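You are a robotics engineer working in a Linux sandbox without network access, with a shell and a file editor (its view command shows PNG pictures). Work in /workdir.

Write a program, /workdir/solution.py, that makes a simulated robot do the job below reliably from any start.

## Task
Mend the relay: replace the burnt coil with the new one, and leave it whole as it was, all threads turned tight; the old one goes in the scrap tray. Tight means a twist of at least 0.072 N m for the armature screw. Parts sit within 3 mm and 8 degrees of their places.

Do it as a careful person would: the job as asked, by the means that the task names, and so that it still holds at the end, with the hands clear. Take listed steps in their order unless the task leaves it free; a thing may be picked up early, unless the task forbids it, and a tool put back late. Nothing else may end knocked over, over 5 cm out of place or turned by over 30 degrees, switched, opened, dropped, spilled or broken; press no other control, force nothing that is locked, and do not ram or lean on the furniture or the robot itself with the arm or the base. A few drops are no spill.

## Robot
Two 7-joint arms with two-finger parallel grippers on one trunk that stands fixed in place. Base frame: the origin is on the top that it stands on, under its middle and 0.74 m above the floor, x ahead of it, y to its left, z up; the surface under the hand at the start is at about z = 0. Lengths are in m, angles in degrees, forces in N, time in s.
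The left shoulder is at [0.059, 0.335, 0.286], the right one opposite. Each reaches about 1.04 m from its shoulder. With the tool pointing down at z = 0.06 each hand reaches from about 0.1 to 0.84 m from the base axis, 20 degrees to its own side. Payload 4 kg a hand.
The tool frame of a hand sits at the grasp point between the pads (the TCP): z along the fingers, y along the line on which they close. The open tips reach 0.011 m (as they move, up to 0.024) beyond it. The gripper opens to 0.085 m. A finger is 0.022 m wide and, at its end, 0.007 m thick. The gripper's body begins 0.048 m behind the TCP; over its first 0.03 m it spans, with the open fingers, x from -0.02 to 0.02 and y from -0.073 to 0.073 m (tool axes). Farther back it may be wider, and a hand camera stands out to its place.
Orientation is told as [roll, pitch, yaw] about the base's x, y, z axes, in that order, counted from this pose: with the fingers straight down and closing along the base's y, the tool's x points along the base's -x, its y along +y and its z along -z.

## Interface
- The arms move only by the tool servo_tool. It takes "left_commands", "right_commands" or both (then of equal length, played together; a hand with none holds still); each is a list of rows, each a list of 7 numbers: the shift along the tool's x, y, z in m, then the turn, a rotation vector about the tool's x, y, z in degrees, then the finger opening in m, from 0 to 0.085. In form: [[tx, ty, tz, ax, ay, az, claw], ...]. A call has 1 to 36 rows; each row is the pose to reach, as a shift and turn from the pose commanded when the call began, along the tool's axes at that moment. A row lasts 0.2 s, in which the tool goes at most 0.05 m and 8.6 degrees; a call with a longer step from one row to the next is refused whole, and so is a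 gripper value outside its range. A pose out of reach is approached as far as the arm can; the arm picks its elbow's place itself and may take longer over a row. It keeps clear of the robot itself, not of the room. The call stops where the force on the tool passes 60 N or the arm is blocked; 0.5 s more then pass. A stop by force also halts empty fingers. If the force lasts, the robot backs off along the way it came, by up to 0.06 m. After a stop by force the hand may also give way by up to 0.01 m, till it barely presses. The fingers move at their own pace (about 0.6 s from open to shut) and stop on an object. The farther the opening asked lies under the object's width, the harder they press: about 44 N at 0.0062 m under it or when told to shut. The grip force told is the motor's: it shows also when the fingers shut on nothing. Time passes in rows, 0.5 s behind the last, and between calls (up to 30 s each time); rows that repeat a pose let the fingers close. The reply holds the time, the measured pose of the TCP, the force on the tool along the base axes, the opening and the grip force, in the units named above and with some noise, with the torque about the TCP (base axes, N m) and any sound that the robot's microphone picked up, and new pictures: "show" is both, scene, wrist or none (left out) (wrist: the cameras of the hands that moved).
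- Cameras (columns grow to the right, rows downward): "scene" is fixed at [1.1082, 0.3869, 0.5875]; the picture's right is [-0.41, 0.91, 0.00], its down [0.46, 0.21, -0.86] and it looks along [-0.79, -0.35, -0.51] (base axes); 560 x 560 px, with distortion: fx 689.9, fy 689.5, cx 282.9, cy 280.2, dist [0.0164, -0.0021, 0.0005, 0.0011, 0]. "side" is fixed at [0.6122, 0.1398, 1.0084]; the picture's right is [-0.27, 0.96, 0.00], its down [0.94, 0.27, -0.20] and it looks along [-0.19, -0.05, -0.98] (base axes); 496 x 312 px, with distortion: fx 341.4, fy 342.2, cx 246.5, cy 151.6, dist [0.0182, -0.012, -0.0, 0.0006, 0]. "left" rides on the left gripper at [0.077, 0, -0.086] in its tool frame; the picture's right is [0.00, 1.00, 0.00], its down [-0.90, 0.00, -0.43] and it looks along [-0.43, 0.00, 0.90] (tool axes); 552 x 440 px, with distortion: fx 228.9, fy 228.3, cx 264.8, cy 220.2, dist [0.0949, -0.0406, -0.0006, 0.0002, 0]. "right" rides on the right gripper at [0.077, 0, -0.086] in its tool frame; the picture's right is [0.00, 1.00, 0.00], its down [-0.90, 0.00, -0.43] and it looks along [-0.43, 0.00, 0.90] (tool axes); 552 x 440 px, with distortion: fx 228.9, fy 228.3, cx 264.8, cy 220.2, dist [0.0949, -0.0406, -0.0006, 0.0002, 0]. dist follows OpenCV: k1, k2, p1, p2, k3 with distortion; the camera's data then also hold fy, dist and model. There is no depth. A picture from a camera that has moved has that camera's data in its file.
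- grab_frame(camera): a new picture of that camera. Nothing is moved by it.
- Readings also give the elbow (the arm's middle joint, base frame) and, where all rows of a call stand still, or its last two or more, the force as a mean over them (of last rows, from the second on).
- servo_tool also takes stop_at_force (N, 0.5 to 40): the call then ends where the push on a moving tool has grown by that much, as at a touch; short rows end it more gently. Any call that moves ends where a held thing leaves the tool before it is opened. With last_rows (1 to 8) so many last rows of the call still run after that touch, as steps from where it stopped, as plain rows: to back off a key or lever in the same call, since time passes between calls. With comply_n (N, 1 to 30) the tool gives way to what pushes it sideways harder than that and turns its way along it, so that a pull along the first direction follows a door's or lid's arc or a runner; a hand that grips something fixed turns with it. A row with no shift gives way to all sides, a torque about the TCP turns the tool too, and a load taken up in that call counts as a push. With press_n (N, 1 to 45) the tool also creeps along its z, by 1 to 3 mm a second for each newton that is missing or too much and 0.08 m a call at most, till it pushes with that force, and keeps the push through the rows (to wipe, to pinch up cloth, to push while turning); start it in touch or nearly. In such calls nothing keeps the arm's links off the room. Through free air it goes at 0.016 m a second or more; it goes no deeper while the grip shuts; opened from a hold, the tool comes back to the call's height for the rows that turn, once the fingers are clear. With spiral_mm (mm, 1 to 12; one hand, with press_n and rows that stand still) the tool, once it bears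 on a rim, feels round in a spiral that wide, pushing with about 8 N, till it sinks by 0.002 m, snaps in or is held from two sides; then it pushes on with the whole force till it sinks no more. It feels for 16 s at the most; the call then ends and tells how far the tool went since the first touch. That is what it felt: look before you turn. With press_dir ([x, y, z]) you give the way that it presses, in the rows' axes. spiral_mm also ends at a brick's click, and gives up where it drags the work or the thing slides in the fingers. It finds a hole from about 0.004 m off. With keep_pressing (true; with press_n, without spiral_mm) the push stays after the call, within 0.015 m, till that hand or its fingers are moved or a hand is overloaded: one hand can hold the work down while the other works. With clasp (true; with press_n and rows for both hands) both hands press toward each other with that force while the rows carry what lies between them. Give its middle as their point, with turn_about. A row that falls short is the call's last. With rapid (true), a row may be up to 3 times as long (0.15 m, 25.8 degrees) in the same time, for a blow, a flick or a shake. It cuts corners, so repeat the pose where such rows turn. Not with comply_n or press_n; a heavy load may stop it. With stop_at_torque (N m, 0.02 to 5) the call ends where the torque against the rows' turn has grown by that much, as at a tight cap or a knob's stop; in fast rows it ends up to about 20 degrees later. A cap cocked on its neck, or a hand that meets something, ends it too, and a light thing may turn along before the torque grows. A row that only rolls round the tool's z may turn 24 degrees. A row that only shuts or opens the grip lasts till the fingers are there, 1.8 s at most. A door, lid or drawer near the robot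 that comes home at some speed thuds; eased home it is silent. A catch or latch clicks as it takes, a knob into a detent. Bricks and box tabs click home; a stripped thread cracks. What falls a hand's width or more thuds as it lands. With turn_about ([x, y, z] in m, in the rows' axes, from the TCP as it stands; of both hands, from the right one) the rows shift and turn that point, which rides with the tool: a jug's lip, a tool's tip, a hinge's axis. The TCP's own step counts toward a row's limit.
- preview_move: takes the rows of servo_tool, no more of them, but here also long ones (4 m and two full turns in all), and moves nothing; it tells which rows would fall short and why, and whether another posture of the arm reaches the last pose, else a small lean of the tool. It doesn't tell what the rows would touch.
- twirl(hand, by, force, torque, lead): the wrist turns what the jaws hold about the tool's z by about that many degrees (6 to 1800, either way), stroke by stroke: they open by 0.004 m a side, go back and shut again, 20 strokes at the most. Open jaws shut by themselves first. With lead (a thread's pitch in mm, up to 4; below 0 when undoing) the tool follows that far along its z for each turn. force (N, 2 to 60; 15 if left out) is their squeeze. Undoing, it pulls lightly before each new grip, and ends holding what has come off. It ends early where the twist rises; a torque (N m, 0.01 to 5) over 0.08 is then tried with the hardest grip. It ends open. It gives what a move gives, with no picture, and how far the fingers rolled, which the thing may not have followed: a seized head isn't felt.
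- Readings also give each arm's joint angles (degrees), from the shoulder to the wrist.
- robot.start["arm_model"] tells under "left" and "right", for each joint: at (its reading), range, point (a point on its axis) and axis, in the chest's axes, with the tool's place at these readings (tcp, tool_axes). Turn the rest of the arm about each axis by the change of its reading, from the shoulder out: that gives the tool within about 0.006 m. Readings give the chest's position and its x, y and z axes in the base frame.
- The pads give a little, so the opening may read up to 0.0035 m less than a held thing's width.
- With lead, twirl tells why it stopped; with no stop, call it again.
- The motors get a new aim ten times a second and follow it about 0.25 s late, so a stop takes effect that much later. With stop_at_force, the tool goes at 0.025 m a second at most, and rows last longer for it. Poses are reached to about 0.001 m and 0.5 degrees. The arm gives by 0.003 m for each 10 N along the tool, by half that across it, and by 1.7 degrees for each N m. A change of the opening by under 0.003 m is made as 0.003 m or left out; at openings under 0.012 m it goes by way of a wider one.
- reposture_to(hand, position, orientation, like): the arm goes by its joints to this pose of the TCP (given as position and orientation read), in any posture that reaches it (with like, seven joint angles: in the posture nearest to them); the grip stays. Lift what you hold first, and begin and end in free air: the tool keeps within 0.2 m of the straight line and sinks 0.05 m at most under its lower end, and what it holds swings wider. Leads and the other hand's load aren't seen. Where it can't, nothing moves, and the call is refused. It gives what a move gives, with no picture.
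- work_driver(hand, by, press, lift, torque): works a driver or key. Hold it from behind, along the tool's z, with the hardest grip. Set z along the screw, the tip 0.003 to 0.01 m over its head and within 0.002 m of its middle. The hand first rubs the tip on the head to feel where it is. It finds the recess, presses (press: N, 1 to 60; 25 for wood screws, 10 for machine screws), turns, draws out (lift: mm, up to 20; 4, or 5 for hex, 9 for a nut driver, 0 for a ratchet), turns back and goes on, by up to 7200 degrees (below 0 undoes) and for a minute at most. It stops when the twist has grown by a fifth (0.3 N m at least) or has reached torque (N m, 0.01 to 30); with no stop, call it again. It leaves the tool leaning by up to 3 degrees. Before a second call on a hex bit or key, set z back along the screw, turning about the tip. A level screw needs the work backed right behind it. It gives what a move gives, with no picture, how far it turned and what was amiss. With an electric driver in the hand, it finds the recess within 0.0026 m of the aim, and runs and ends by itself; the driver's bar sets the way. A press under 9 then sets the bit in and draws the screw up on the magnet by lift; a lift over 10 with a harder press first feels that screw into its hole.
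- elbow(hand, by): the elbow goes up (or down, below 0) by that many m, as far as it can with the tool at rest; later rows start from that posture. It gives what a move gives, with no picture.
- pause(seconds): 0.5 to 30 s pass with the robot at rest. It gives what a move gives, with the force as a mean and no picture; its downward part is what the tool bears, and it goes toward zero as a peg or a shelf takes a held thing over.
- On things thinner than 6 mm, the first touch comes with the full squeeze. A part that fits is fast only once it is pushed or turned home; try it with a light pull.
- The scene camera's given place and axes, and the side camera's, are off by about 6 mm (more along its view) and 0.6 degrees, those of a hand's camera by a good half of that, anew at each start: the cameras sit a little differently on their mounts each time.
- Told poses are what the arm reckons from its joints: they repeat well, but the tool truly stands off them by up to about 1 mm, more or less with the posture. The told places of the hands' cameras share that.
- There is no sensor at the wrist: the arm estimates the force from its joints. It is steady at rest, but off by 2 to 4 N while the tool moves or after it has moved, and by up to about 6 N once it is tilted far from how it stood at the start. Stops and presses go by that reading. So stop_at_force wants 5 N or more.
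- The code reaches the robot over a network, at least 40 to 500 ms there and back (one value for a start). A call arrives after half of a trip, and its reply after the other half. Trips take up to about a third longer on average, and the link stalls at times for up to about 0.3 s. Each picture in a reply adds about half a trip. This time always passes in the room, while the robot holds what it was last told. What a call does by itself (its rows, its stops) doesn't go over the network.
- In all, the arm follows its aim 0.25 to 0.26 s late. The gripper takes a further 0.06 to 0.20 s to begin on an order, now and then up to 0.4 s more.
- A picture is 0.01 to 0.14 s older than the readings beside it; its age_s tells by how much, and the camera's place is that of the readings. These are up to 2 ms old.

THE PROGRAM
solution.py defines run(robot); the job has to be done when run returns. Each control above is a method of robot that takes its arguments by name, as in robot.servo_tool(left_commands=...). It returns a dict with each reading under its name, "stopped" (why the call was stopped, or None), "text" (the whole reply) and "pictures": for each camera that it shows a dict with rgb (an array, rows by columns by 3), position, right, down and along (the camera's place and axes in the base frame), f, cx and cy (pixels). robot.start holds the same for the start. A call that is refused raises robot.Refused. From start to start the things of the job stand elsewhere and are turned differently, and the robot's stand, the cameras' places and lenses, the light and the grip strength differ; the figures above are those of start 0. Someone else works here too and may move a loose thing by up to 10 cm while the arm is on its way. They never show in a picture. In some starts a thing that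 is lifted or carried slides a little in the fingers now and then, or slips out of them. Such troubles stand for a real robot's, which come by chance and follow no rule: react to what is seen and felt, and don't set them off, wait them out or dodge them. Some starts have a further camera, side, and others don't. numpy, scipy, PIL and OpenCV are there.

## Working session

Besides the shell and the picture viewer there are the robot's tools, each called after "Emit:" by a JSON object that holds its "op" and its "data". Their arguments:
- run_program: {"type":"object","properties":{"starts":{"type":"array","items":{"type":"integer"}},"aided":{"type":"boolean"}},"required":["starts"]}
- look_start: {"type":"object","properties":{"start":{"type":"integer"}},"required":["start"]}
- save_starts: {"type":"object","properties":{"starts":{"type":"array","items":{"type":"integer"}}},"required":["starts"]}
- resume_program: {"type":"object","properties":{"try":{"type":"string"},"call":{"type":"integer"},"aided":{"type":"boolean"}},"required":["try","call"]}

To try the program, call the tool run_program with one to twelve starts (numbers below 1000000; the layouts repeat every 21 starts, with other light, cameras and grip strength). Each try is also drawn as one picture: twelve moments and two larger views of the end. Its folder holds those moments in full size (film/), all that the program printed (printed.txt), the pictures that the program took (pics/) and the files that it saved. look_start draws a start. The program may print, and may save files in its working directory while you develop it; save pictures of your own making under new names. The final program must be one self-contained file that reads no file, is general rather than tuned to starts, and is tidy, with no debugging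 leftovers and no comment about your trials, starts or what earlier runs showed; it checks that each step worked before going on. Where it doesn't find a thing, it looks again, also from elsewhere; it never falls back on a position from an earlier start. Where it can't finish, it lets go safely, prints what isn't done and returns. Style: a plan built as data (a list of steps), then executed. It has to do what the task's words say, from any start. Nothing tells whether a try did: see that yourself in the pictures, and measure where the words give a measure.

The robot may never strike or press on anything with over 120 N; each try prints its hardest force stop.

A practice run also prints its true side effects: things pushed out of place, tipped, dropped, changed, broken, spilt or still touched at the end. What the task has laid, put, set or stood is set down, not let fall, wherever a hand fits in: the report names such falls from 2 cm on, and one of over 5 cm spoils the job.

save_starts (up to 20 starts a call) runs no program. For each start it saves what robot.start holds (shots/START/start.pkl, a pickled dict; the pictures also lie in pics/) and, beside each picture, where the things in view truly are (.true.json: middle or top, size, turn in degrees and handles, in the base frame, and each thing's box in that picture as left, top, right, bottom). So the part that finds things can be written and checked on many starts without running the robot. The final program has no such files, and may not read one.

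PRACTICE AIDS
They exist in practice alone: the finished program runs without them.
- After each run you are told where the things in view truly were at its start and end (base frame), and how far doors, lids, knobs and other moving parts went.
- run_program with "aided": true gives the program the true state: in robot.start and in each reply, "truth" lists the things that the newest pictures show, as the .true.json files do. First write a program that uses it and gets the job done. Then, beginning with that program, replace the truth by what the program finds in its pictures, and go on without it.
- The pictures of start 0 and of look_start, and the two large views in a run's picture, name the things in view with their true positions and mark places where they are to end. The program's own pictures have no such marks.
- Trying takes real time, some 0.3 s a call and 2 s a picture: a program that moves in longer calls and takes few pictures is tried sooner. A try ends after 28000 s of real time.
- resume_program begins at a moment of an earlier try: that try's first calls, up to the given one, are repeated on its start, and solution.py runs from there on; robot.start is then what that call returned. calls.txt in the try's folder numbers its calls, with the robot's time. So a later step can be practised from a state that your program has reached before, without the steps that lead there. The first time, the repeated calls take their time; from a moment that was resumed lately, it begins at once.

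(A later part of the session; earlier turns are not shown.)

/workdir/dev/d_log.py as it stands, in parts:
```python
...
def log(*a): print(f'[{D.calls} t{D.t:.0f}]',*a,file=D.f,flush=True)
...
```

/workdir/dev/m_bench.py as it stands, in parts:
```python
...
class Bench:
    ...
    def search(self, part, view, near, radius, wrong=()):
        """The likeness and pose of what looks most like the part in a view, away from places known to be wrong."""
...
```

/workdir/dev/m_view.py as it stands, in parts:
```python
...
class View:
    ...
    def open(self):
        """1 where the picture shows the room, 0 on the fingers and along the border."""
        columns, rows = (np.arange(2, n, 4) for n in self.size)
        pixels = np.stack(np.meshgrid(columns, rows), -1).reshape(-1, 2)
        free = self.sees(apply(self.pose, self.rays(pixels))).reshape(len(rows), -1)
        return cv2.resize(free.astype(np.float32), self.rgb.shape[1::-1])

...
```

Emit:
{"op": "run_program", "data": {"starts": [21,25,29,31,32,34,37,38], "aided": true}}

```text
start 21: the program ran to its end; ended at 2371 s after 935 calls; force stops 0; side effects: none; picture: runs/025_start21/film.png
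truly, at the start (base frame, m): coil middle [0.709, 0.009, 0.029], turned -149.0 degrees; relay armature middle [0.452, 0.07, 0.084], turned 180.0 degrees; armature screw middle [0.425, 0.07, 0.077], turned 180.0 degrees; relay cover middle [0.45, 0.07, 0.06], turned 180.0 degrees; burnt coil middle [0.456, 0.07, 0.053], turned 180.0 degrees; scrap tray top [0.221, -0.025, 0.004], turned 161.0 degrees; leaflet middle [0.414, -0.254, 0.133], turned -177.0 degrees; scrap tray middle [0.221, -0.025, 0.015], turned 161.0 degrees; cross screwdriver middle [0.232, 0.132, 0.015], turned 0.0 degrees
truly, at the end (base frame, m): coil middle [0.456, 0.07, 0.053], turned -179.0 degrees; relay armature middle [0.331, 0.163, 0.011], turned -88.0 degrees; armature screw middle [0.326, 0.011, 0.004], turned -146.0 degrees; relay cover middle [0.45, 0.07, 0.06], turned 180.0 degrees; burnt coil middle [0.235, -0.03, 0.025], turned 161.0 degrees; scrap tray top [0.221, -0.025, 0.004], turned 161.0 degrees; leaflet middle [0.414, -0.254, 0.133], turned -177.0 degrees
The relay is mended.
calls 935 time 2371.0

start 25: the program ran to its end; ended at 735 s after 211 calls; force stops 0; side effects: none; picture: runs/025_start25/film.png
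truly, at the start (base frame, m): coil middle [0.864, 0.262, 0.024], turned 140.0 degrees; relay armature middle [0.552, 0.12, 0.084], turned 180.0 degrees; armature screw middle [0.525, 0.12, 0.077], turned 180.0 degrees; relay cover middle [0.55, 0.12, 0.06], turned 180.0 degrees; burnt coil middle [0.556, 0.12, 0.053], turned 180.0 degrees; scrap tray top [0.31, -0.008, 0.004], turned -167.0 degrees; scrap tray middle [0.31, -0.008, 0.015], turned -167.0 degrees; cross screwdriver middle [0.332, 0.174, 0.015], turned -36.0 degrees; leaflet middle [0.669, -0.081, 0.133], turned 176.0 degrees
truly, at the end (base frame, m): coil middle [0.481, 0.311, 0.021], turned -148.0 degrees; relay armature middle [0.552, 0.12, 0.084], turned 180.0 degrees; armature screw middle [0.525, 0.12, 0.077], turned 180.0 degrees; relay cover middle [0.62, 0.32, 0.036], turned 180.0 degrees; burnt coil middle [0.556, 0.12, 0.053], turned 180.0 degrees; scrap tray top [0.31, -0.008, 0.004], turned -167.0 degrees; scrap tray middle [0.31, -0.008, 0.015], turned -167.0 degrees; cross screwdriver middle [0.332, 0.174, 0.015], turned -36.0 degrees; leaflet middle [0.669, -0.081, 0.133], turned 176.0 degrees; kitting board middle [0.78, 0.163, 0.008], turned -166.0 degrees
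measure the open relay: the right camera does not show the relay clearly
measure the open relay: the right camera does not show the relay clearly
measure the open relay: the right camera does not show the relay clearly
measure the open relay: the right camera does not show the relay clearly
measure the open relay: the right camera does not show the relay clearly
measure the open relay: the right camera does not show the relay clearly
measure the open relay: the right camera does not show the relay clearly
measure the open relay: the right camera does not show the relay clearly
measure the open relay: the right camera does not show the relay clearly
Not done: measure the open relay; undo the armature screw; put the screwdriver back; take the armature off; put the burnt coil in the scrap tray; fit the new coil; put the armature on; tighten the armature screw; put the screwdriver back again; snap the cover on; take the hands clear
calls 211 time 735.1

start 29: the program ran to its end; ended at 861 s after 338 calls; force stops 1, the hardest at 77 N; side effects: none; picture: runs/025_start29/film.png
truly, at the start (base frame, m): coil middle [0.764, 0.204, 0.024], turned 30.0 degrees; relay armature middle [0.502, 0.07, 0.084], turned 180.0 degrees; relay cover middle [0.5, 0.07, 0.06], turned 180.0 degrees; burnt coil middle [0.506, 0.07, 0.053], turned 180.0 degrees; scrap tray top [0.238, -0.035, 0.004], turned 150.0 degrees; cross screwdriver middle [0.31, 0.224, 0.015], turned -34.0 degrees; leaflet middle [0.572, -0.239, 0.133], turned -166.0 degrees; scrap tray middle [0.238, -0.035, 0.015], turned 150.0 degrees
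truly, at the end (base frame, m): coil middle [0.488, 0.261, 0.021], turned 39.0 degrees; relay armature middle [0.465, 0.231, 0.007], turned -55.0 degrees; armature screw middle [0.484, 0.234, 0.004], turned 65.0 degrees; relay cover middle [0.621, 0.27, 0.036], turned 180.0 degrees; burnt coil middle [0.506, 0.07, 0.053], turned -180.0 degrees; scrap tray top [0.238, -0.035, 0.004], turned 150.0 degrees; kitting board middle [0.805, 0.122, 0.008], turned -156.0 degrees; leaflet middle [0.572, -0.239, 0.133], turned -166.0 degrees; cross screwdriver middle [0.309, 0.224, 0.015], turned -35.0 degrees; scrap tray middle [0.238, -0.035, 0.015], turned 150.0 degrees
take the armature off: the armature is not where it was
take the armature off: the left hand was stopped: stopped in row 2 (left hand): the force on the tool passed its limit at 77 N (the readings are from after the stop); the commanded pose is now the measured one
take the armature off: the left hand fell short of its goal
take the armature off: the armature has been moved
take the armature off: the left hand fell short of its goal
take the armature off: the left hand fell short of its goal
take the armature off: the left hand fell short of its goal
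take the armature off: the left hand fell short of its goal
take the armature off: the left hand fell short of its goal
Not done: take the armature off; put the burnt coil in the scrap tray; fit the new coil; put the armature on; tighten the armature screw; put the screwdriver back again; snap the cover on; take the hands clear
calls 338 time 860.5

start 31: the program ran to its end; ended at 809 s after 292 calls; force stops 0; side effects: none; picture: runs/025_start31/film.png
truly, at the start (base frame, m): coil middle [0.647, -0.001, 0.029], turned -1.0 degrees; relay armature middle [0.502, 0.07, 0.084], turned 180.0 degrees; armature screw middle [0.475, 0.07, 0.077], turned 180.0 degrees; relay cover middle [0.5, 0.07, 0.06], turned 180.0 degrees; burnt coil middle [0.506, 0.07, 0.053], turned 180.0 degrees; scrap tray top [0.195, -0.072, 0.004], turned 177.0 degrees; leaflet middle [0.494, -0.228, 0.133], turned 177.0 degrees; cross screwdriver middle [0.286, 0.162, 0.015], turned 32.0 degrees; scrap tray middle [0.195, -0.072, 0.015], turned 177.0 degrees
truly, at the end (base frame, m): coil middle [0.487, 0.259, 0.021], turned -48.0 degrees; relay armature middle [0.443, 0.257, 0.028], turned 6.0 degrees; armature screw middle [0.452, 0.264, 0.037], turned -96.0 degrees; relay cover middle [0.621, 0.27, 0.036], turned 180.0 degrees; burnt coil middle [0.506, 0.07, 0.053], turned 180.0 degrees; scrap tray top [0.195, -0.072, 0.004], turned 177.0 degrees; cross screwdriver middle [0.284, 0.161, 0.015], turned 32.0 degrees; leaflet middle [0.494, -0.228, 0.133], turned 177.0 degrees
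take the armature off: the armature is not where it was
take the armature off: the armature is nowhere to be seen
Not done: take the armature off; put the burnt coil in the scrap tray; fit the new coil; put the armature on; tighten the armature screw; put the screwdriver back again; snap the cover on; take the hands clear
calls 292 time 809.2

start 32: the program ran to its end; ended at 1243 s after 507 calls; force stops 0; side effects: none; picture: runs/025_start32/film.png
truly, at the start (base frame, m): coil middle [0.875, 0.126, 0.029], turned -85.0 degrees; relay armature middle [0.552, 0.12, 0.084], turned 180.0 degrees; armature screw middle [0.525, 0.12, 0.077], turned 180.0 degrees; relay cover middle [0.55, 0.12, 0.06], turned 180.0 degrees; burnt coil middle [0.556, 0.12, 0.053], turned 180.0 degrees; scrap tray top [0.369, 0.051, 0.004], turned 170.0 degrees; leaflet middle [0.475, -0.143, 0.133], turned -178.0 degrees; scrap tray middle [0.369, 0.051, 0.015], turned 170.0 degrees; cross screwdriver middle [0.217, 0.202, 0.015], turned -14.0 degrees
truly, at the end (base frame, m): coil middle [0.556, 0.12, 0.053], turned 180.0 degrees; relay armature middle [0.552, 0.12, 0.084], turned -180.0 degrees; armature screw middle [0.525, 0.12, 0.077], turned -148.0 degrees; relay cover middle [0.55, 0.12, 0.06], turned 180.0 degrees; burnt coil middle [0.384, 0.049, 0.025], turned 169.0 degrees; scrap tray top [0.369, 0.051, 0.004], turned 170.0 degrees; leaflet middle [0.475, -0.143, 0.133], turned -178.0 degrees
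The relay is mended.
calls 507 time 1243.3

start 34: the program ran to its end; ended at 1416 s after 555 calls; force stops 0; side effects: none; picture: runs/025_start34/film.png
truly, at the start (base frame, m): coil middle [0.593, 0.078, 0.024], turned -111.0 degrees; relay armature middle [0.502, 0.07, 0.084], turned -180.0 degrees; armature screw middle [0.475, 0.07, 0.077], turned -180.0 degrees; relay cover middle [0.5, 0.07, 0.06], turned -180.0 degrees; burnt coil middle [0.506, 0.07, 0.053], turned -180.0 degrees; scrap tray top [0.187, -0.031, 0.004], turned -167.0 degrees; leaflet middle [0.481, -0.242, 0.133], turned 170.0 degrees; cross screwdriver middle [0.314, 0.136, 0.015], turned 29.0 degrees; scrap tray middle [0.187, -0.031, 0.015], turned -167.0 degrees
truly, at the end (base frame, m): coil middle [0.506, 0.07, 0.053], turned -180.0 degrees; relay armature middle [0.502, 0.07, 0.084], turned 180.0 degrees; armature screw middle [0.475, 0.07, 0.077], turned -55.0 degrees; relay cover middle [0.5, 0.07, 0.06], turned -180.0 degrees; burnt coil middle [0.201, -0.027, 0.025], turned -167.0 degrees; scrap tray top [0.187, -0.031, 0.004], turned -167.0 degrees; leaflet middle [0.481, -0.242, 0.133], turned 170.0 degrees; cross screwdriver middle [0.31, 0.135, 0.015], turned 29.0 degrees
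stand the new coil ready: the new coil has been moved
The relay is mended.
calls 555 time 1415.9

start 37: the program ran to its end; ended at 640 s after 214 calls; force stops 0; side effects: none; picture: runs/025_start37/film.png
truly, at the start (base frame, m): coil middle [0.926, 0.057, 0.021], turned -133.0 degrees; relay armature middle [0.502, 0.07, 0.084], turned 180.0 degrees; armature screw middle [0.475, 0.07, 0.077], turned 180.0 degrees; relay cover middle [0.5, 0.07, 0.06], turned 180.0 degrees; burnt coil middle [0.506, 0.07, 0.053], turned 180.0 degrees; scrap tray top [0.256, -0.057, 0.004], turned 175.0 degrees; leaflet middle [0.538, -0.247, 0.133], turned 176.0 degrees; scrap tray middle [0.256, -0.057, 0.015], turned 175.0 degrees
truly, at the end (base frame, m): coil middle [0.519, 0.261, 0.021], turned -44.0 degrees; relay armature middle [0.502, 0.07, 0.084], turned 180.0 degrees; armature screw middle [0.475, 0.07, 0.078], turned -17.0 degrees; relay cover middle [0.64, 0.21, 0.036], turned 180.0 degrees; burnt coil middle [0.506, 0.07, 0.053], turned 180.0 degrees; scrap tray top [0.256, -0.057, 0.004], turned 175.0 degrees; leaflet middle [0.538, -0.247, 0.133], turned 176.0 degrees; cross screwdriver middle [0.168, 0.165, 0.013], turned -7.0 degrees
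undo the armature screw: the driver slipped from the left hand
undo the armature screw: the armature is nowhere to be seen
Not done: undo the armature screw; put the screwdriver back; take the armature off; put the burnt coil in the scrap tray; fit the new coil; put the armature on; tighten the armature screw; put the screwdriver back again; snap the cover on; take the hands clear
calls 214 time 639.7

start 38: the program ran to its end; ended at 313 s after 129 calls; force stops 0; side effects: none; picture: runs/025_start38/film.png
truly, at the start (base frame, m): coil middle [0.812, 0.11, 0.024], turned -122.0 degrees; relay armature middle [0.402, 0.07, 0.084], turned -180.0 degrees; armature screw middle [0.375, 0.07, 0.077], turned -180.0 degrees; relay cover middle [0.4, 0.07, 0.06], turned -180.0 degrees; burnt coil middle [0.406, 0.07, 0.053], turned -180.0 degrees; scrap tray top [0.178, -0.118, 0.004], turned -178.0 degrees; leaflet middle [0.533, -0.209, 0.133], turned -178.0 degrees; scrap tray middle [0.178, -0.118, 0.015], turned -178.0 degrees
truly, at the end (base frame, m): coil middle [0.48, 0.26, 0.021], turned -44.0 degrees; relay armature middle [0.402, 0.07, 0.084], turned -180.0 degrees; armature screw middle [0.375, 0.07, 0.077], turned -180.0 degrees; relay cover middle [0.615, 0.27, 0.04], turned -178.0 degrees; burnt coil middle [0.406, 0.07, 0.053], turned -180.0 degrees; scrap tray top [0.178, -0.118, 0.004], turned -178.0 degrees; cross screwdriver middle [0.093, 0.211, 0.015], turned -41.0 degrees; scrap tray middle [0.178, -0.118, 0.015], turned -178.0 degrees
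stand the new coil ready: the new coil has been moved
undo the armature screw: the driver slipped from the right hand
undo the armature screw: the right hand fell short of its goal
undo the armature screw: the right hand fell short of its goal
undo the armature screw: the right hand fell short of its goal
undo the armature screw: the right hand fell short of its goal
undo the armature screw: the right hand fell short of its goal
undo the armature screw: the right hand fell short of its goal
undo the armature screw: the right hand fell short of its goal
undo the armature screw: the right hand fell short of its goal
Not done: undo the armature screw; put the screwdriver back; take the armature off; put the burnt coil in the scrap tray; fit the new coil; put the armature on; tighten the armature screw; put the screwdriver back again; snap the cover on; take the hands clear
calls 120 time 313.0
```

```bash
cd /workdir && cat > lg <<'E'
#!/bin/bash
# lg RUN/START [from-call] [to-call]: log without the routine lines
f=runs/${1/\//_start}/log.txt
awk -v a=${2:-0} -v b=${3:-99999} '{c=substr($1,2)+0; if(c>=a&&c<=b) print}' $f | grep -v "search .*\(survey\|measure\)" | sed 's/  */ /g; s/\[ /[/g; s/ \]/]/g' | cut -c1-${W:-210}
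E
chmod +x lg; ./lg 025/21 | grep -v "stroke\| tip " | awk 'NR>25' | head -120
```

```text
[14 t58] match new coil lost 003_survey 0.26 d [0.06 -0.2 0.] err [-253.66 -245.17 -11.53] yaw -23.4 tilt 90/0
[14 t58] match new coil lost 004_measure 0.66 d [0.47 -0.15 0.] err [12.49 -1.89 -8.43] yaw -0.4 tilt 0/0
[14 t58] match new coil lost 004_measure 0.40 d [-0.07 3.6 0.] err [17.11 -10.84 -11.53] yaw 43.3 tilt 90/0
[14 t58] match new coil lost 004_measure 0.58 d [-3.19 0.97 0.] err [23.74 -4.71 -8.44] yaw 44.0 tilt 180/0
[14 t58] match new coil lost 008_measure 0.74 d [-0.71 0.45 0.] err [12.47 -6.08 -8.43] yaw -2.0 tilt 0/0
[14 t58] match new coil lost 008_measure 0.37 d [-0.08 0.11 0.] err [-223.86 33.63 -11.53] yaw 13.7 tilt 90/0
[14 t58] match new coil lost 008_measure 0.64 d [-9.85 5.84 7.8] err [18.33 -10.48 -0.64] yaw 44.2 tilt 177/0
[14 t58] == ready_coil
[17 t94] match new coil loose 009_pick 0.73 d [-4.68 4.69 8.] err [0.34 0.26 -0.43] yaw -0.2 tilt 0/0
[18 t97] match new coil loose 010_pick 0.78 d [-0.47 0.4 0.] err [-0.13 0.65 -0.43] yaw 0.2 tilt 0/0
[23 t106] match new coil loose 011_pick 0.84 d [-0.24 -0.26 0.] err [-0.37 0.39 -0.43] yaw 0.5 tilt 0/0
[24 t109] close left True 0.0352 [0.7, 1.1, -0.5] [-0.4, 16.9, 153.6] q [26. 59. 0. 62. 0. 42. -0.]
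[25 t111] INHAND coil left [-2.95 -0.05 17.08] belief [-3.36 0. 17.61] yaw -149.0 tilt 0 z 0.042
[26 t112] spot new coil [480. 259.97 -0.33]
[31 t126] STOPPED stopped in row 17 (left hand): the force on the tool changed by as much as was asked; the commanded pose now lies on the row's line, as far along as the tool got
[31 t126] lower new coil 0.2 [0.46 0.01] q [6. 34. -2. 127. 0. 2. 4.] err [-0.57 -0.02 -0.23] yaw -0.1 tilt 0/0
[32 t128] AT coil [0.48, 0.26, 0.021] yaw -135.0 tilt 0
[34 t131] match new coil parked 014_release 0.52 d [0.1 0.12 0.] err [0.1 0.09 -0.43] yaw -0.5 tilt 0/0
[38 t139] match new coil parked 015_ready_coil 0.72 d [-2.05 -1.64 0.] err [-1.95 -1.56 -0.43] yaw -1.0 tilt 0/0
[38 t139] tabs 015_ready_coil 0.015 true side 1
[39 t144] match new coil parked 016_ready_coil 0.75 d [3.68 0.34 0.] err [1.73 -1.22 -0.43] yaw -0.8 tilt 0/0
[39 t144] tabs 016_ready_coil 0.900 true side 89
[40 t145] == set_aside
[48 t161] close left True 0.0547 [-0.5, 0.2, 0.8] [0.1, -0.1, -179.9] q [33. 38. -1. 100. 1. 42. -34.]
[49 t162] INHAND relay cover left [0.2 -0.33 15.2] belief [0.33 0. 15.18] yaw 180.0 tilt 0 z 0.072
[49 t162] TEXT ['heard: pop']
[49 t162] spot cover [620. 269.97 -0.33]
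[53 t175] STOPPED stopped in row 17 (left hand): the force on the tool changed by as much as was asked; the commanded pose now lies on the row's line, as far along as the tool got
[53 t175] lower cover 1.0 [0.1 -0.67] q [6. 49. -1. 80. 1. 51. -7.] err [0.15 -0.62 -0.08] yaw 0.6 tilt 0/0
[54 t177] AT relay cover [0.62, 0.27, 0.036] yaw 180.0 tilt 0
[56 t180] match cover parked 017_release 0.84 d [-0.43 -0.34 0.] err [-0.43 -0.37 -1.08] yaw -0.4 tilt 0/0
[56 t180] == measure_relay
[63 t204] calibrate 0.69
[63 t204] measure left [450.02 70.06 -0.08] 0.09 offset [0. 0. 0.]
[71 t235] calibrate 0.88
[71 t235] measure right [450.02 70.06 -0.08] 0.09 offset [-0.27 -0.2 0.18]
[71 t235] == undo_screw
[74 t245] match driver parked 028_pick 0.67 d [0.86 0.96 0.] err [0.66 -0.48 -3.64] yaw -0.3 tilt 0/0
[75 t247] match driver parked 029_pick 0.68 d [-0.03 -0.16 0.] err [0.63 -0.64 -3.64] yaw -0.2 tilt 0/0
[81 t257] match driver parked 030_pick 0.75 d [-0.15 0.13 0.] err [0.48 -0.5 -3.64] yaw -0.6 tilt 0/0
[82 t259] close right True 0.0282 [0.6, -0.4, 1.4] [0.0, -0.2, 179.7] q [71. 45. -0. 98. 0. 37. -72.]
[83 t261] INHAND cross screwdriver right [19.36 -0.4 10.35] belief [19.95 0. 14.38] yaw 0.0 tilt 0 z 0.026
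[95 t284] close left True 0.0291 [0.6, -0.3, 1.8] [41.7, 0.0, -172.2] q [-31. 19. -4. 132. -47. 56. 56.]
[96 t285] INHAND cross screwdriver left [1.73 3.87 66.84] belief [0. 0. 67.] yaw -81.0 tilt 45 z 0.128
[198 t544] == return_driver
[217 t590] close right True 0.0282 [1.0, 2.2, 0.4] [0.4, -45.1, 97.6] q [39. 40. -10. 102. -74. 29. -64.]
[226 t612] STOPPED stopped in row 18 (right hand): the force on the tool changed by as much as was asked; the commanded pose now lies on the row's line, as far along as the tool got
[226 t612] lower driver 1.2 [0.8 0.4] q [72. 44. 0. 98. -0. 38. -72.] err [0.25 -0.39 -3.48] yaw -0.2 tilt 0/1
[227 t614] AT cross screwdriver [0.233, 0.132, 0.015] yaw 0.0 tilt 0
[229 t616] match driver parked 037_release 0.72 d [0.58 0.5 0.] err [0.06 -0.3 -3.64] yaw 0.1 tilt 0/0
[229 t616] == set_aside
[234 t632] match armature fitted 038_pick 0.83 d [0.65 -0.25 0.] err [0.67 -0.19 -0.78] yaw 0.0 tilt 0/0
[235 t634] match armature fitted 039_pick 0.87 d [0.44 -0.24 0.] err [1.11 -0.43 -0.78] yaw 0.1 tilt 0/0
[239 t640] match armature fitted 040_pick 0.86 d [0.12 0.05 0.] err [1.23 -0.38 -0.78] yaw 0.3 tilt 0/0
[240 t642] close left True 0.0221 [-0.8, -0.3, 1.7] [0.2, 0.2, 0.1] q [31. 36. -3. 97. 2. 48. 145.]
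[241 t645] INHAND relay armature left [6.73 -0.39 18.82] belief [5.9 0. 19.2] yaw -180.0 tilt 0 z 0.096
[243 t647] spot armature [380.02 210.06 -0.08]
[247 t659] STOPPED stopped in row 17 (left hand): the force on the tool changed by as much as was asked; the commanded pose now lies on the row's line, as far along as the tool got
[247 t659] lower armature 0.6 [-0.29 0.34] q [16. 35. -5. 125. 8. 20. 152.] err [0.73 -0.52 -0.18] yaw -0.4 tilt 0/0
[248 t660] AT relay armature [0.379, 0.211, 0.007] yaw 180.0 tilt 0
[250 t663] match armature parked 044_release 0.85 d [-0.71 0.09 0.] err [0.32 -0.86 -0.78] yaw -0.2 tilt 0/0
[250 t663] == scrap_coil
[258 t684] close left True 0.0336 [-1.1, 0.7, -0.6] [0.1, 0.2, -179.6] q [33. 38. 0. 100. 0. 42. -34.]
[259 t686] INHAND burnt coil left [0.33 0.07 18.7] belief [0.16 0. 19.37] yaw -180.0 tilt 0 z 0.065
[261 t692] match tray loose 045_scrap_coil 0.78 d [-1.61 0.56 0.] err [-0.34 0.01 -0.73] yaw 0.1 tilt 0/0
[266 t703] STOPPED stopped in row 17 (left hand): the force on the tool changed by as much as was asked; the commanded pose now lies on the row's line, as far along as the tool got
[266 t703] lower burnt coil 0.1 [0.06 -0.12] q [61. 36. -4. 115. 6. 30. -50.] err [-0.14 0.08 -0.37] yaw 0.0 tilt 0/0
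[267 t704] AT burnt coil [0.235, -0.03, 0.025] yaw 161.0 tilt 0
[269 t707] match burnt coil parked 047_release 0.67 d [-0.46 -0.26 0.] err [-0.61 -0.11 -0.43] yaw -1.4 tilt 0/0
[269 t707] == fit_coil
[273 t713] match new coil parked 048_pick 0.59 d [-1.74 1.45 0.] err [-0.02 0.23 -0.43] yaw -0.8 tilt 0/0
[274 t715] match new coil parked 049_pick 0.73 d [-0.27 -0.47 0.] err [-0.29 -0.24 -0.43] yaw 3.6 tilt 0/0
[278 t722] match new coil parked 050_pick 0.82 d [-0.05 0.32 0.] err [-0.35 0.09 -0.43] yaw 0.5 tilt 0/0
[279 t724] close left True 0.0365 [-0.3, 1.1, 0.3] [-0.1, 0.1, -131.2] q [10. 40. 1. 110. -1. 30. -57.]
[280 t726] INHAND coil left [0.43 -0.25 5.1] belief [0.04 0. 4.93] yaw -130.0 tilt 0 z 0.033
[287 t743] STOPPED stopped in row 17 (left hand): the force on the tool changed by as much as was asked; the commanded pose now lies on the row's line, as far along as the tool got
[287 t743] lower new coil 0.0 [-0.27 -0.26] q [26. 41. -11. 100. 11. 40. -43.] err [-0.25 -0.21 -0.13] yaw -0.9 tilt 0/0
[288 t744] press 12 {} [455.7 69.7 57.8] [-6.9, 1.7, 10.9]
[289 t746] AT coil [0.456, 0.07, 0.053] yaw -179.0 tilt 0
[291 t749] match new coil fitted 052_release 0.77 d [0.03 -0.24 0.] err [0.05 -0.18 -0.17] yaw 2.4 tilt 0/0
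[291 t749] == fit_armature
[295 t763] match armature parked 053_pick 0.85 d [0.03 0.42 0.] err [0.35 -0.44 -0.78] yaw -0.5 tilt 0/0
[296 t765] match armature parked 054_pick 0.88 d [0.09 -0.41 0.] err [0.44 -0.85 -0.78] yaw -0.3 tilt 0/0
[302 t774] match armature parked 055_pick 0.87 d [-0.01 0.2 0.] err [0.43 -0.65 -0.78] yaw -0.4 tilt 0/0
[303 t776] close left True 0.0221 [-0.2, 0.8, 0.4] [0.0, 0.0, -0.2] q [17. 35. -4. 125. 7. 20. 154.]
[304 t778] INHAND relay armature left [5.9 0.38 18.6] belief [5.17 0. 19.48] yaw 180.0 tilt 0 z 0.019
[311 t792] STOPPED stopped in row 18 (left hand): the force on the tool changed by as much as was asked; the commanded pose now lies on the row's line, as far along as the tool got
[311 t792] lower armature -0.4 [0.3 -0.07] q [30. 36. -5. 97. 4. 47. 143.] err [0.33 0.02 -1.18] yaw 0.2 tilt 0/0
[312 t794] AT relay armature [0.452, 0.07, 0.084] yaw -180.0 tilt 0
[314 t797] match armature fitted 057_release 0.83 d [0.58 -0.1 0.] err [0.6 -0.04 -0.78] yaw 0.4 tilt 0/0
[314 t797] == tighten_screw
[319 t811] match driver parked 058_pick 0.68 d [0.39 -0.12 0.] err [0.45 -0.41 -3.64] yaw 0.3 tilt 0/0
[320 t813] match driver parked 059_pick 0.69 d [-0.18 0.36 0.] err [0.27 -0.05 -3.64] yaw -0.1 tilt 0/0
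[326 t822] match driver parked 060_pick 0.72 d [0.09 0.12 0.] err [0.36 0.07 -3.64] yaw -0.3 tilt 0/0
[327 t824] close right True 0.0282 [-1.6, -0.5, -0.5] [0.0, 0.0, 179.7] q [71. 45. -0. 98. 0. 37. -72.]
[328 t826] INHAND cross screwdriver right [19.73 -0.2 9.72] belief [20.29 0. 14.45] yaw 0.0 tilt 0 z 0.026
[340 t849] close left True 0.0291 [1.8, 1.3, 1.8] [41.7, 0.0, -172.0] q [-32. 19. -5. 132. -47. 55. 56.]
[341 t850] INHAND cross screwdriver left [0.53 4.45 67.2] belief [0. 0. 67.] yaw -81.0 tilt 45 z 0.128
[421 t1062] STOPPED stopped in row 24 (left hand): the torque grew by the amount asked; the commanded pose is now the measured one
[426 t1075] STOPPED stopped in row 12 (left hand): the torque grew by the amount asked; the commanded pose is now the measured one
[441 t1107] STOPPED stopped in row 13 (left hand): the torque grew by the amount asked; the commanded pose is now the measured one
[448 t1123] STOPPED stopped in row 17 (left hand): the torque grew by the amount asked; the commanded pose is now the measured one
[456 t1140] STOPPED stopped in row 9 (left hand): the torque grew by the amount asked; the commanded pose is now the measured one
[508 t1281] STOPPED stopped in row 21 (left hand): the torque grew by the amount asked; the commanded pose is now the measured one
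[589 t1497] STOPPED stopped in row 10 (left hand): the torque grew by the amount asked; the commanded pose is now the measured one
[708 t1809] STOPPED stopped in row 14 (left hand): the torque grew by the amount asked; the commanded pose is now the measured one
[773 t1973] STOPPED stopped in row 4 (left hand): the torque grew by the amount asked; the commanded pose is now the measured one
[819 t2092] STOPPED stopped in row 11 (left hand): the torque grew by the amount asked; the commanded pose is now the measured one
[825 t2103] SLIDE cross screwdriver left [2.59 3.66 64.31] belief [2.22 -0.08 65.56] yaw 6.0 tilt 87 z 0.191
[827 t2108] STOPPED stopped in row 9 (left hand): the torque grew by the amount asked; the commanded pose is now the measured one
[869 t2231] STOPPED stopped in row 23 (left hand): the torque grew by the amount asked; the commanded pose is now the measured one
[870 t2233] STOPPED stopped in row 10 (left hand): the torque grew by the amount asked; the commanded pose is now the measured one
[871 t2235] MOVED relay armature [0.452, 0.067, 0.092] yaw 174.0 tilt 1
[872 t2237] MOVED relay armature [0.434, 0.101, 0.092] yaw -116.0 tilt 1
[872 t2237] == return_driver
[873 t2239] MOVED relay armature [0.434, 0.101, 0.133] yaw -116.0 tilt 1
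[874 t2246] MOVED relay armature [0.392, 0.164, 0.114] yaw -164.0 tilt 42
[875 t2248] MOVED relay armature [0.39, 0.164, 0.054] yaw -164.0 tilt 42
[879 t2260] MOVED relay armature [0.368, 0.132, 0.079] yaw 111.0 tilt 43
[881 t2267] MOVED relay armature [0.36, 0.181, 0.035] yaw -88.0 tilt 41
```

```bash
cd /workdir && cat > st <<'E'
#!/usr/bin/env python
# st RUN/START: the strokes in short
import sys,re
for a in sys.argv[1:]:
    print('#',a); out=[]
    for l in open('/workdir/runs/'+a.replace('/','_start')+'/log.txt'):
        c=l.split()[0][1:]
        m=re.search(r'stroke (-?1) \[(.*?)\] (\d+) level (\S+) (\w+)(?: d (\S+) top (\S+))?',l)
        if m:
            aim=','.join(str(int(float(x))) for x in m[2].split()); out.append(f"{m[4]}{'' if aim=='0,0' else '@'+aim}{'' if m[3]=='6' else 'F'+m[3]}"+(f"/{float(m[6]):.0f}" if m[6] else '')+('T' if m[5]=='True' else ''))
        elif ' tip ' in l:
            t='G'+re.sub(r'\s+',' ',l.split('tip')[1].strip()).replace('[ ','[').replace(' ]',']')
            if out and out[-1].startswith('G'): 
                if t[2:6]>out[-1][2:6]: out[-1]=t
            else: out.append(t)
        elif 'STOPPED' in l and 'torque' in l: out.append('!')
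        elif re.search('== (undo|tighten|recover)|TROUBLE',l): out.append('\n['+c+'] '+l.split(']',1)[1].strip()[:70])
    print(' '.join(out))
E
chmod +x st; ./st 025/21 025/32 025/34 025/29 025/31 025/37
```

```text
# 025/21

[71] == undo_screw G0.46 [2.08 0.86 -0.21] true 0.8 82.2/158 82.7/180 83.1/180 83.4/178 83.8/180 84.2/180 84.6/180 84.8/96 85.0/174 85.4/180 86.0/180 86.4/180 86.7/184 86.6/178 86.6/183 G0.45 [2.43 0.36 -0.44] true 0.4 
[314] == tighten_screw G0.47 [0.78 0.87 0.53] true 1.5 80.8/294 80.8/334 80.5/8 80.4/1 80.5/0 80.8/1 80.5/0 G0.45 [1.55 -0.1 0.25] true 1.1 ! 80.9@1,0F9/0 ! 80.7@1,0F9/5 80.7@1,0F9/334 ! 80.8@1,0F9/0 ! 80.7@1,0F9/353 ! 81.0@1,0F9/359 80.9@1,0F9/332 G0.47 [1.55 -0.09 -0.23] true 1.4 81.1@-1,0F12/5 80.6@-1,0F12/305 80.8@-1,0F12/321 ! 80.5@-1,0F12/359 80.4@-1,0F12/2 80.6@-1,0F12/0 80.3@-1,0F12/359 80.7@-1,0F12/359 G0.46 [2.58 -0.35 -0.3] true 0.1 80.6@0,1F12/1 80.5@0,1F12/358 80.8@0,1F12/1 80.5@0,1F12/1 80.6@0,1F12/0 80.4@0,1F12/2 ! 80.5@0,1F12/358 G0.46 [2.96 -0.34 -0.38] true 0.5 80.7@0,-1F12/359 80.8@0,-1F12/330 80.4@0,-1F12/2 80.5@0,-1F12/346 80.3@0,-1F12/15 80.3@0,-1F12/0 80.0@0,-1F12/356 80.4@0,-1F12/3 G0.47 [4.7 -0.43 -1.07] true 0.0 81.0F12/334 80.9F12/302 80.4F12/315 80.7F12/340 ! 80.6F12/0 80.9F12/346 80.6F12/12 G0.44 [5.55 -0.32 -1.33] true -0.9 81.1@2,0F12/3 80.9@2,0F12/358 81.1@2,0F12/359 80.8@2,0F12/357 ! 80.7@2,0F12/3 80.7@2,0F12/0 80.9@2,0F12/0 G0.48 [5.64 -0.2 -1.5] true 0.1 80.9@-2,0F12/0 ! 80.8@-2,0F12/1 ! 80.6@-2,0F12/331 80.7@-2,0F12/2 80.8@-2,0F12/359 80.5@-2,0F12/359 80.7@-2,0F12/0 G0.46 [6.6 -1.03 -1.86] true -0.8 ! ! 76.7@0,2F12/101T G0.31 [6.62 0.14 -6.78] true -1.2
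# 025/32

[72] == undo_screw G0.52 [1.15 -0.02 0.11] true 0.5 81.9/156 82.5/180 82.7/180 83.1/180 83.4/180 83.6/180 84.3/180 84.6/180 84.8/98 85.4/174 85.7/178 85.9/180 86.3/184 86.5/180 86.4/180 G0.48 [1.07 -0. -0.19] true 1.0 
[325] == tighten_screw G0.52 [-1.63 -0.6 0.74] true 1.4 85.7/179 85.5/179 85.2/179 84.5/175 84.2/179 83.7/181 83.4/179 83.0/182 82.5/180 82.0/179 81.9/179 81.5/180 ! ! 81.1/43T G0.49 [-2.05 -0.21 0.5] true 1.4
# 025/34

[39] TROUBLE Retry the new coil has been moved ['ready_coil:1289'] 
[39] == recover 
[98] == undo_screw G0.53 [-0.75 0.36 0.6] true 2.5 82.1/156 82.5/180 82.7/180 83.1/180 83.3/180 83.9/180 84.0/181 84.6/180 84.7/180 85.3/180 85.9/179 86.1/180 86.1/184 86.1/180 86.0/180 G0.52 [-1.5 -0.19 0.59] true 2.2 
[344] == tighten_screw G0.55 [-0.13 -1.33 0.76] true 2.9 86.3/180 86.0/179 85.5/180 85.1/181 84.6/179 84.4/181 83.8/179 83.7/180 82.9/180 ! 83.1/24 82.7/159 ! 82.6/35 82.1/144 81.6/174 ! 82.0/24 ! 83.3/1 G0.52 [-0.52 -0.37 1.] true 1.8 ! ! 80.9/15T G0.51 [-0.43 -0.31 0.18] true 1.9
# 025/29

[75] == undo_screw G0.44 [-0.71 0.06 0.72] true 0.9 81.6/156 82.1/179 82.4/180 82.9/180 83.2/180 83.5/181 84.0/180 84.3/179 84.8/181 85.1/179 85.4/180 85.8/181 85.9/184 86.1/179 85.7/180 G0.44 [-0.32 0.1 0.64] true 1.1 
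[257] TROUBLE Retry the armature is not where it was ['set_aside:1271', 'set 
[257] == recover 
[313] TROUBLE Retry the left hand was stopped: stopped in row 2 (left hand): 
[313] == recover 
[320] TROUBLE Retry the left hand fell short of its goal ['set_aside:1270',  
[320] == recover 
[326] TROUBLE Retry the armature has been moved ['set_aside:1270', 'lift:125 
[326] == recover 
[328] TROUBLE Retry the left hand fell short of its goal ['recover:1586', 'm 
[328] == recover 
[330] TROUBLE Retry the left hand fell short of its goal ['recover:1586', 'm 
[330] == recover 
[332] TROUBLE Retry the left hand fell short of its goal ['recover:1586', 'm 
[332] == recover 
[334] TROUBLE Retry the left hand fell short of its goal ['recover:1586', 'm 
[334] == recover 
[336] TROUBLE Retry the left hand fell short of its goal ['recover:1586', 'm 
[336] == recover 
[338] TROUBLE Retry the left hand fell short of its goal ['recover:1586', 'm
# 025/31

[75] == undo_screw G0.47 [1.24 1.27 1.02] true 2.3 81.7/156 82.1/180 82.3/179 82.8/181 83.2/181 83.1/180 83.6/179 83.8/180 84.3/181 84.5/180 85.0/179 85.5/180 85.1/180 85.5/188 85.5/176 G0.49 [0.51 0.31 -0.14] true 2.2 
[257] TROUBLE Retry the armature is not where it was ['set_aside:1271', 'set 
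[257] == recover 
[292] TROUBLE Stuck the armature is nowhere to be seen ['set_aside:1270', 'l 
[292] == recover
# 025/37

[74] == undo_screw G0.43 [-0.04 -0.88 -0.11] true 1.7 81.6/66 77.4/97 
[129] TROUBLE Slipped the driver slipped from the left hand ['undo_screw:156 
[129] == recover 
[132] == undo_screw 
[214] TROUBLE Stuck the armature is nowhere to be seen ['undo_screw:1558', ' 
[214] == recover
```

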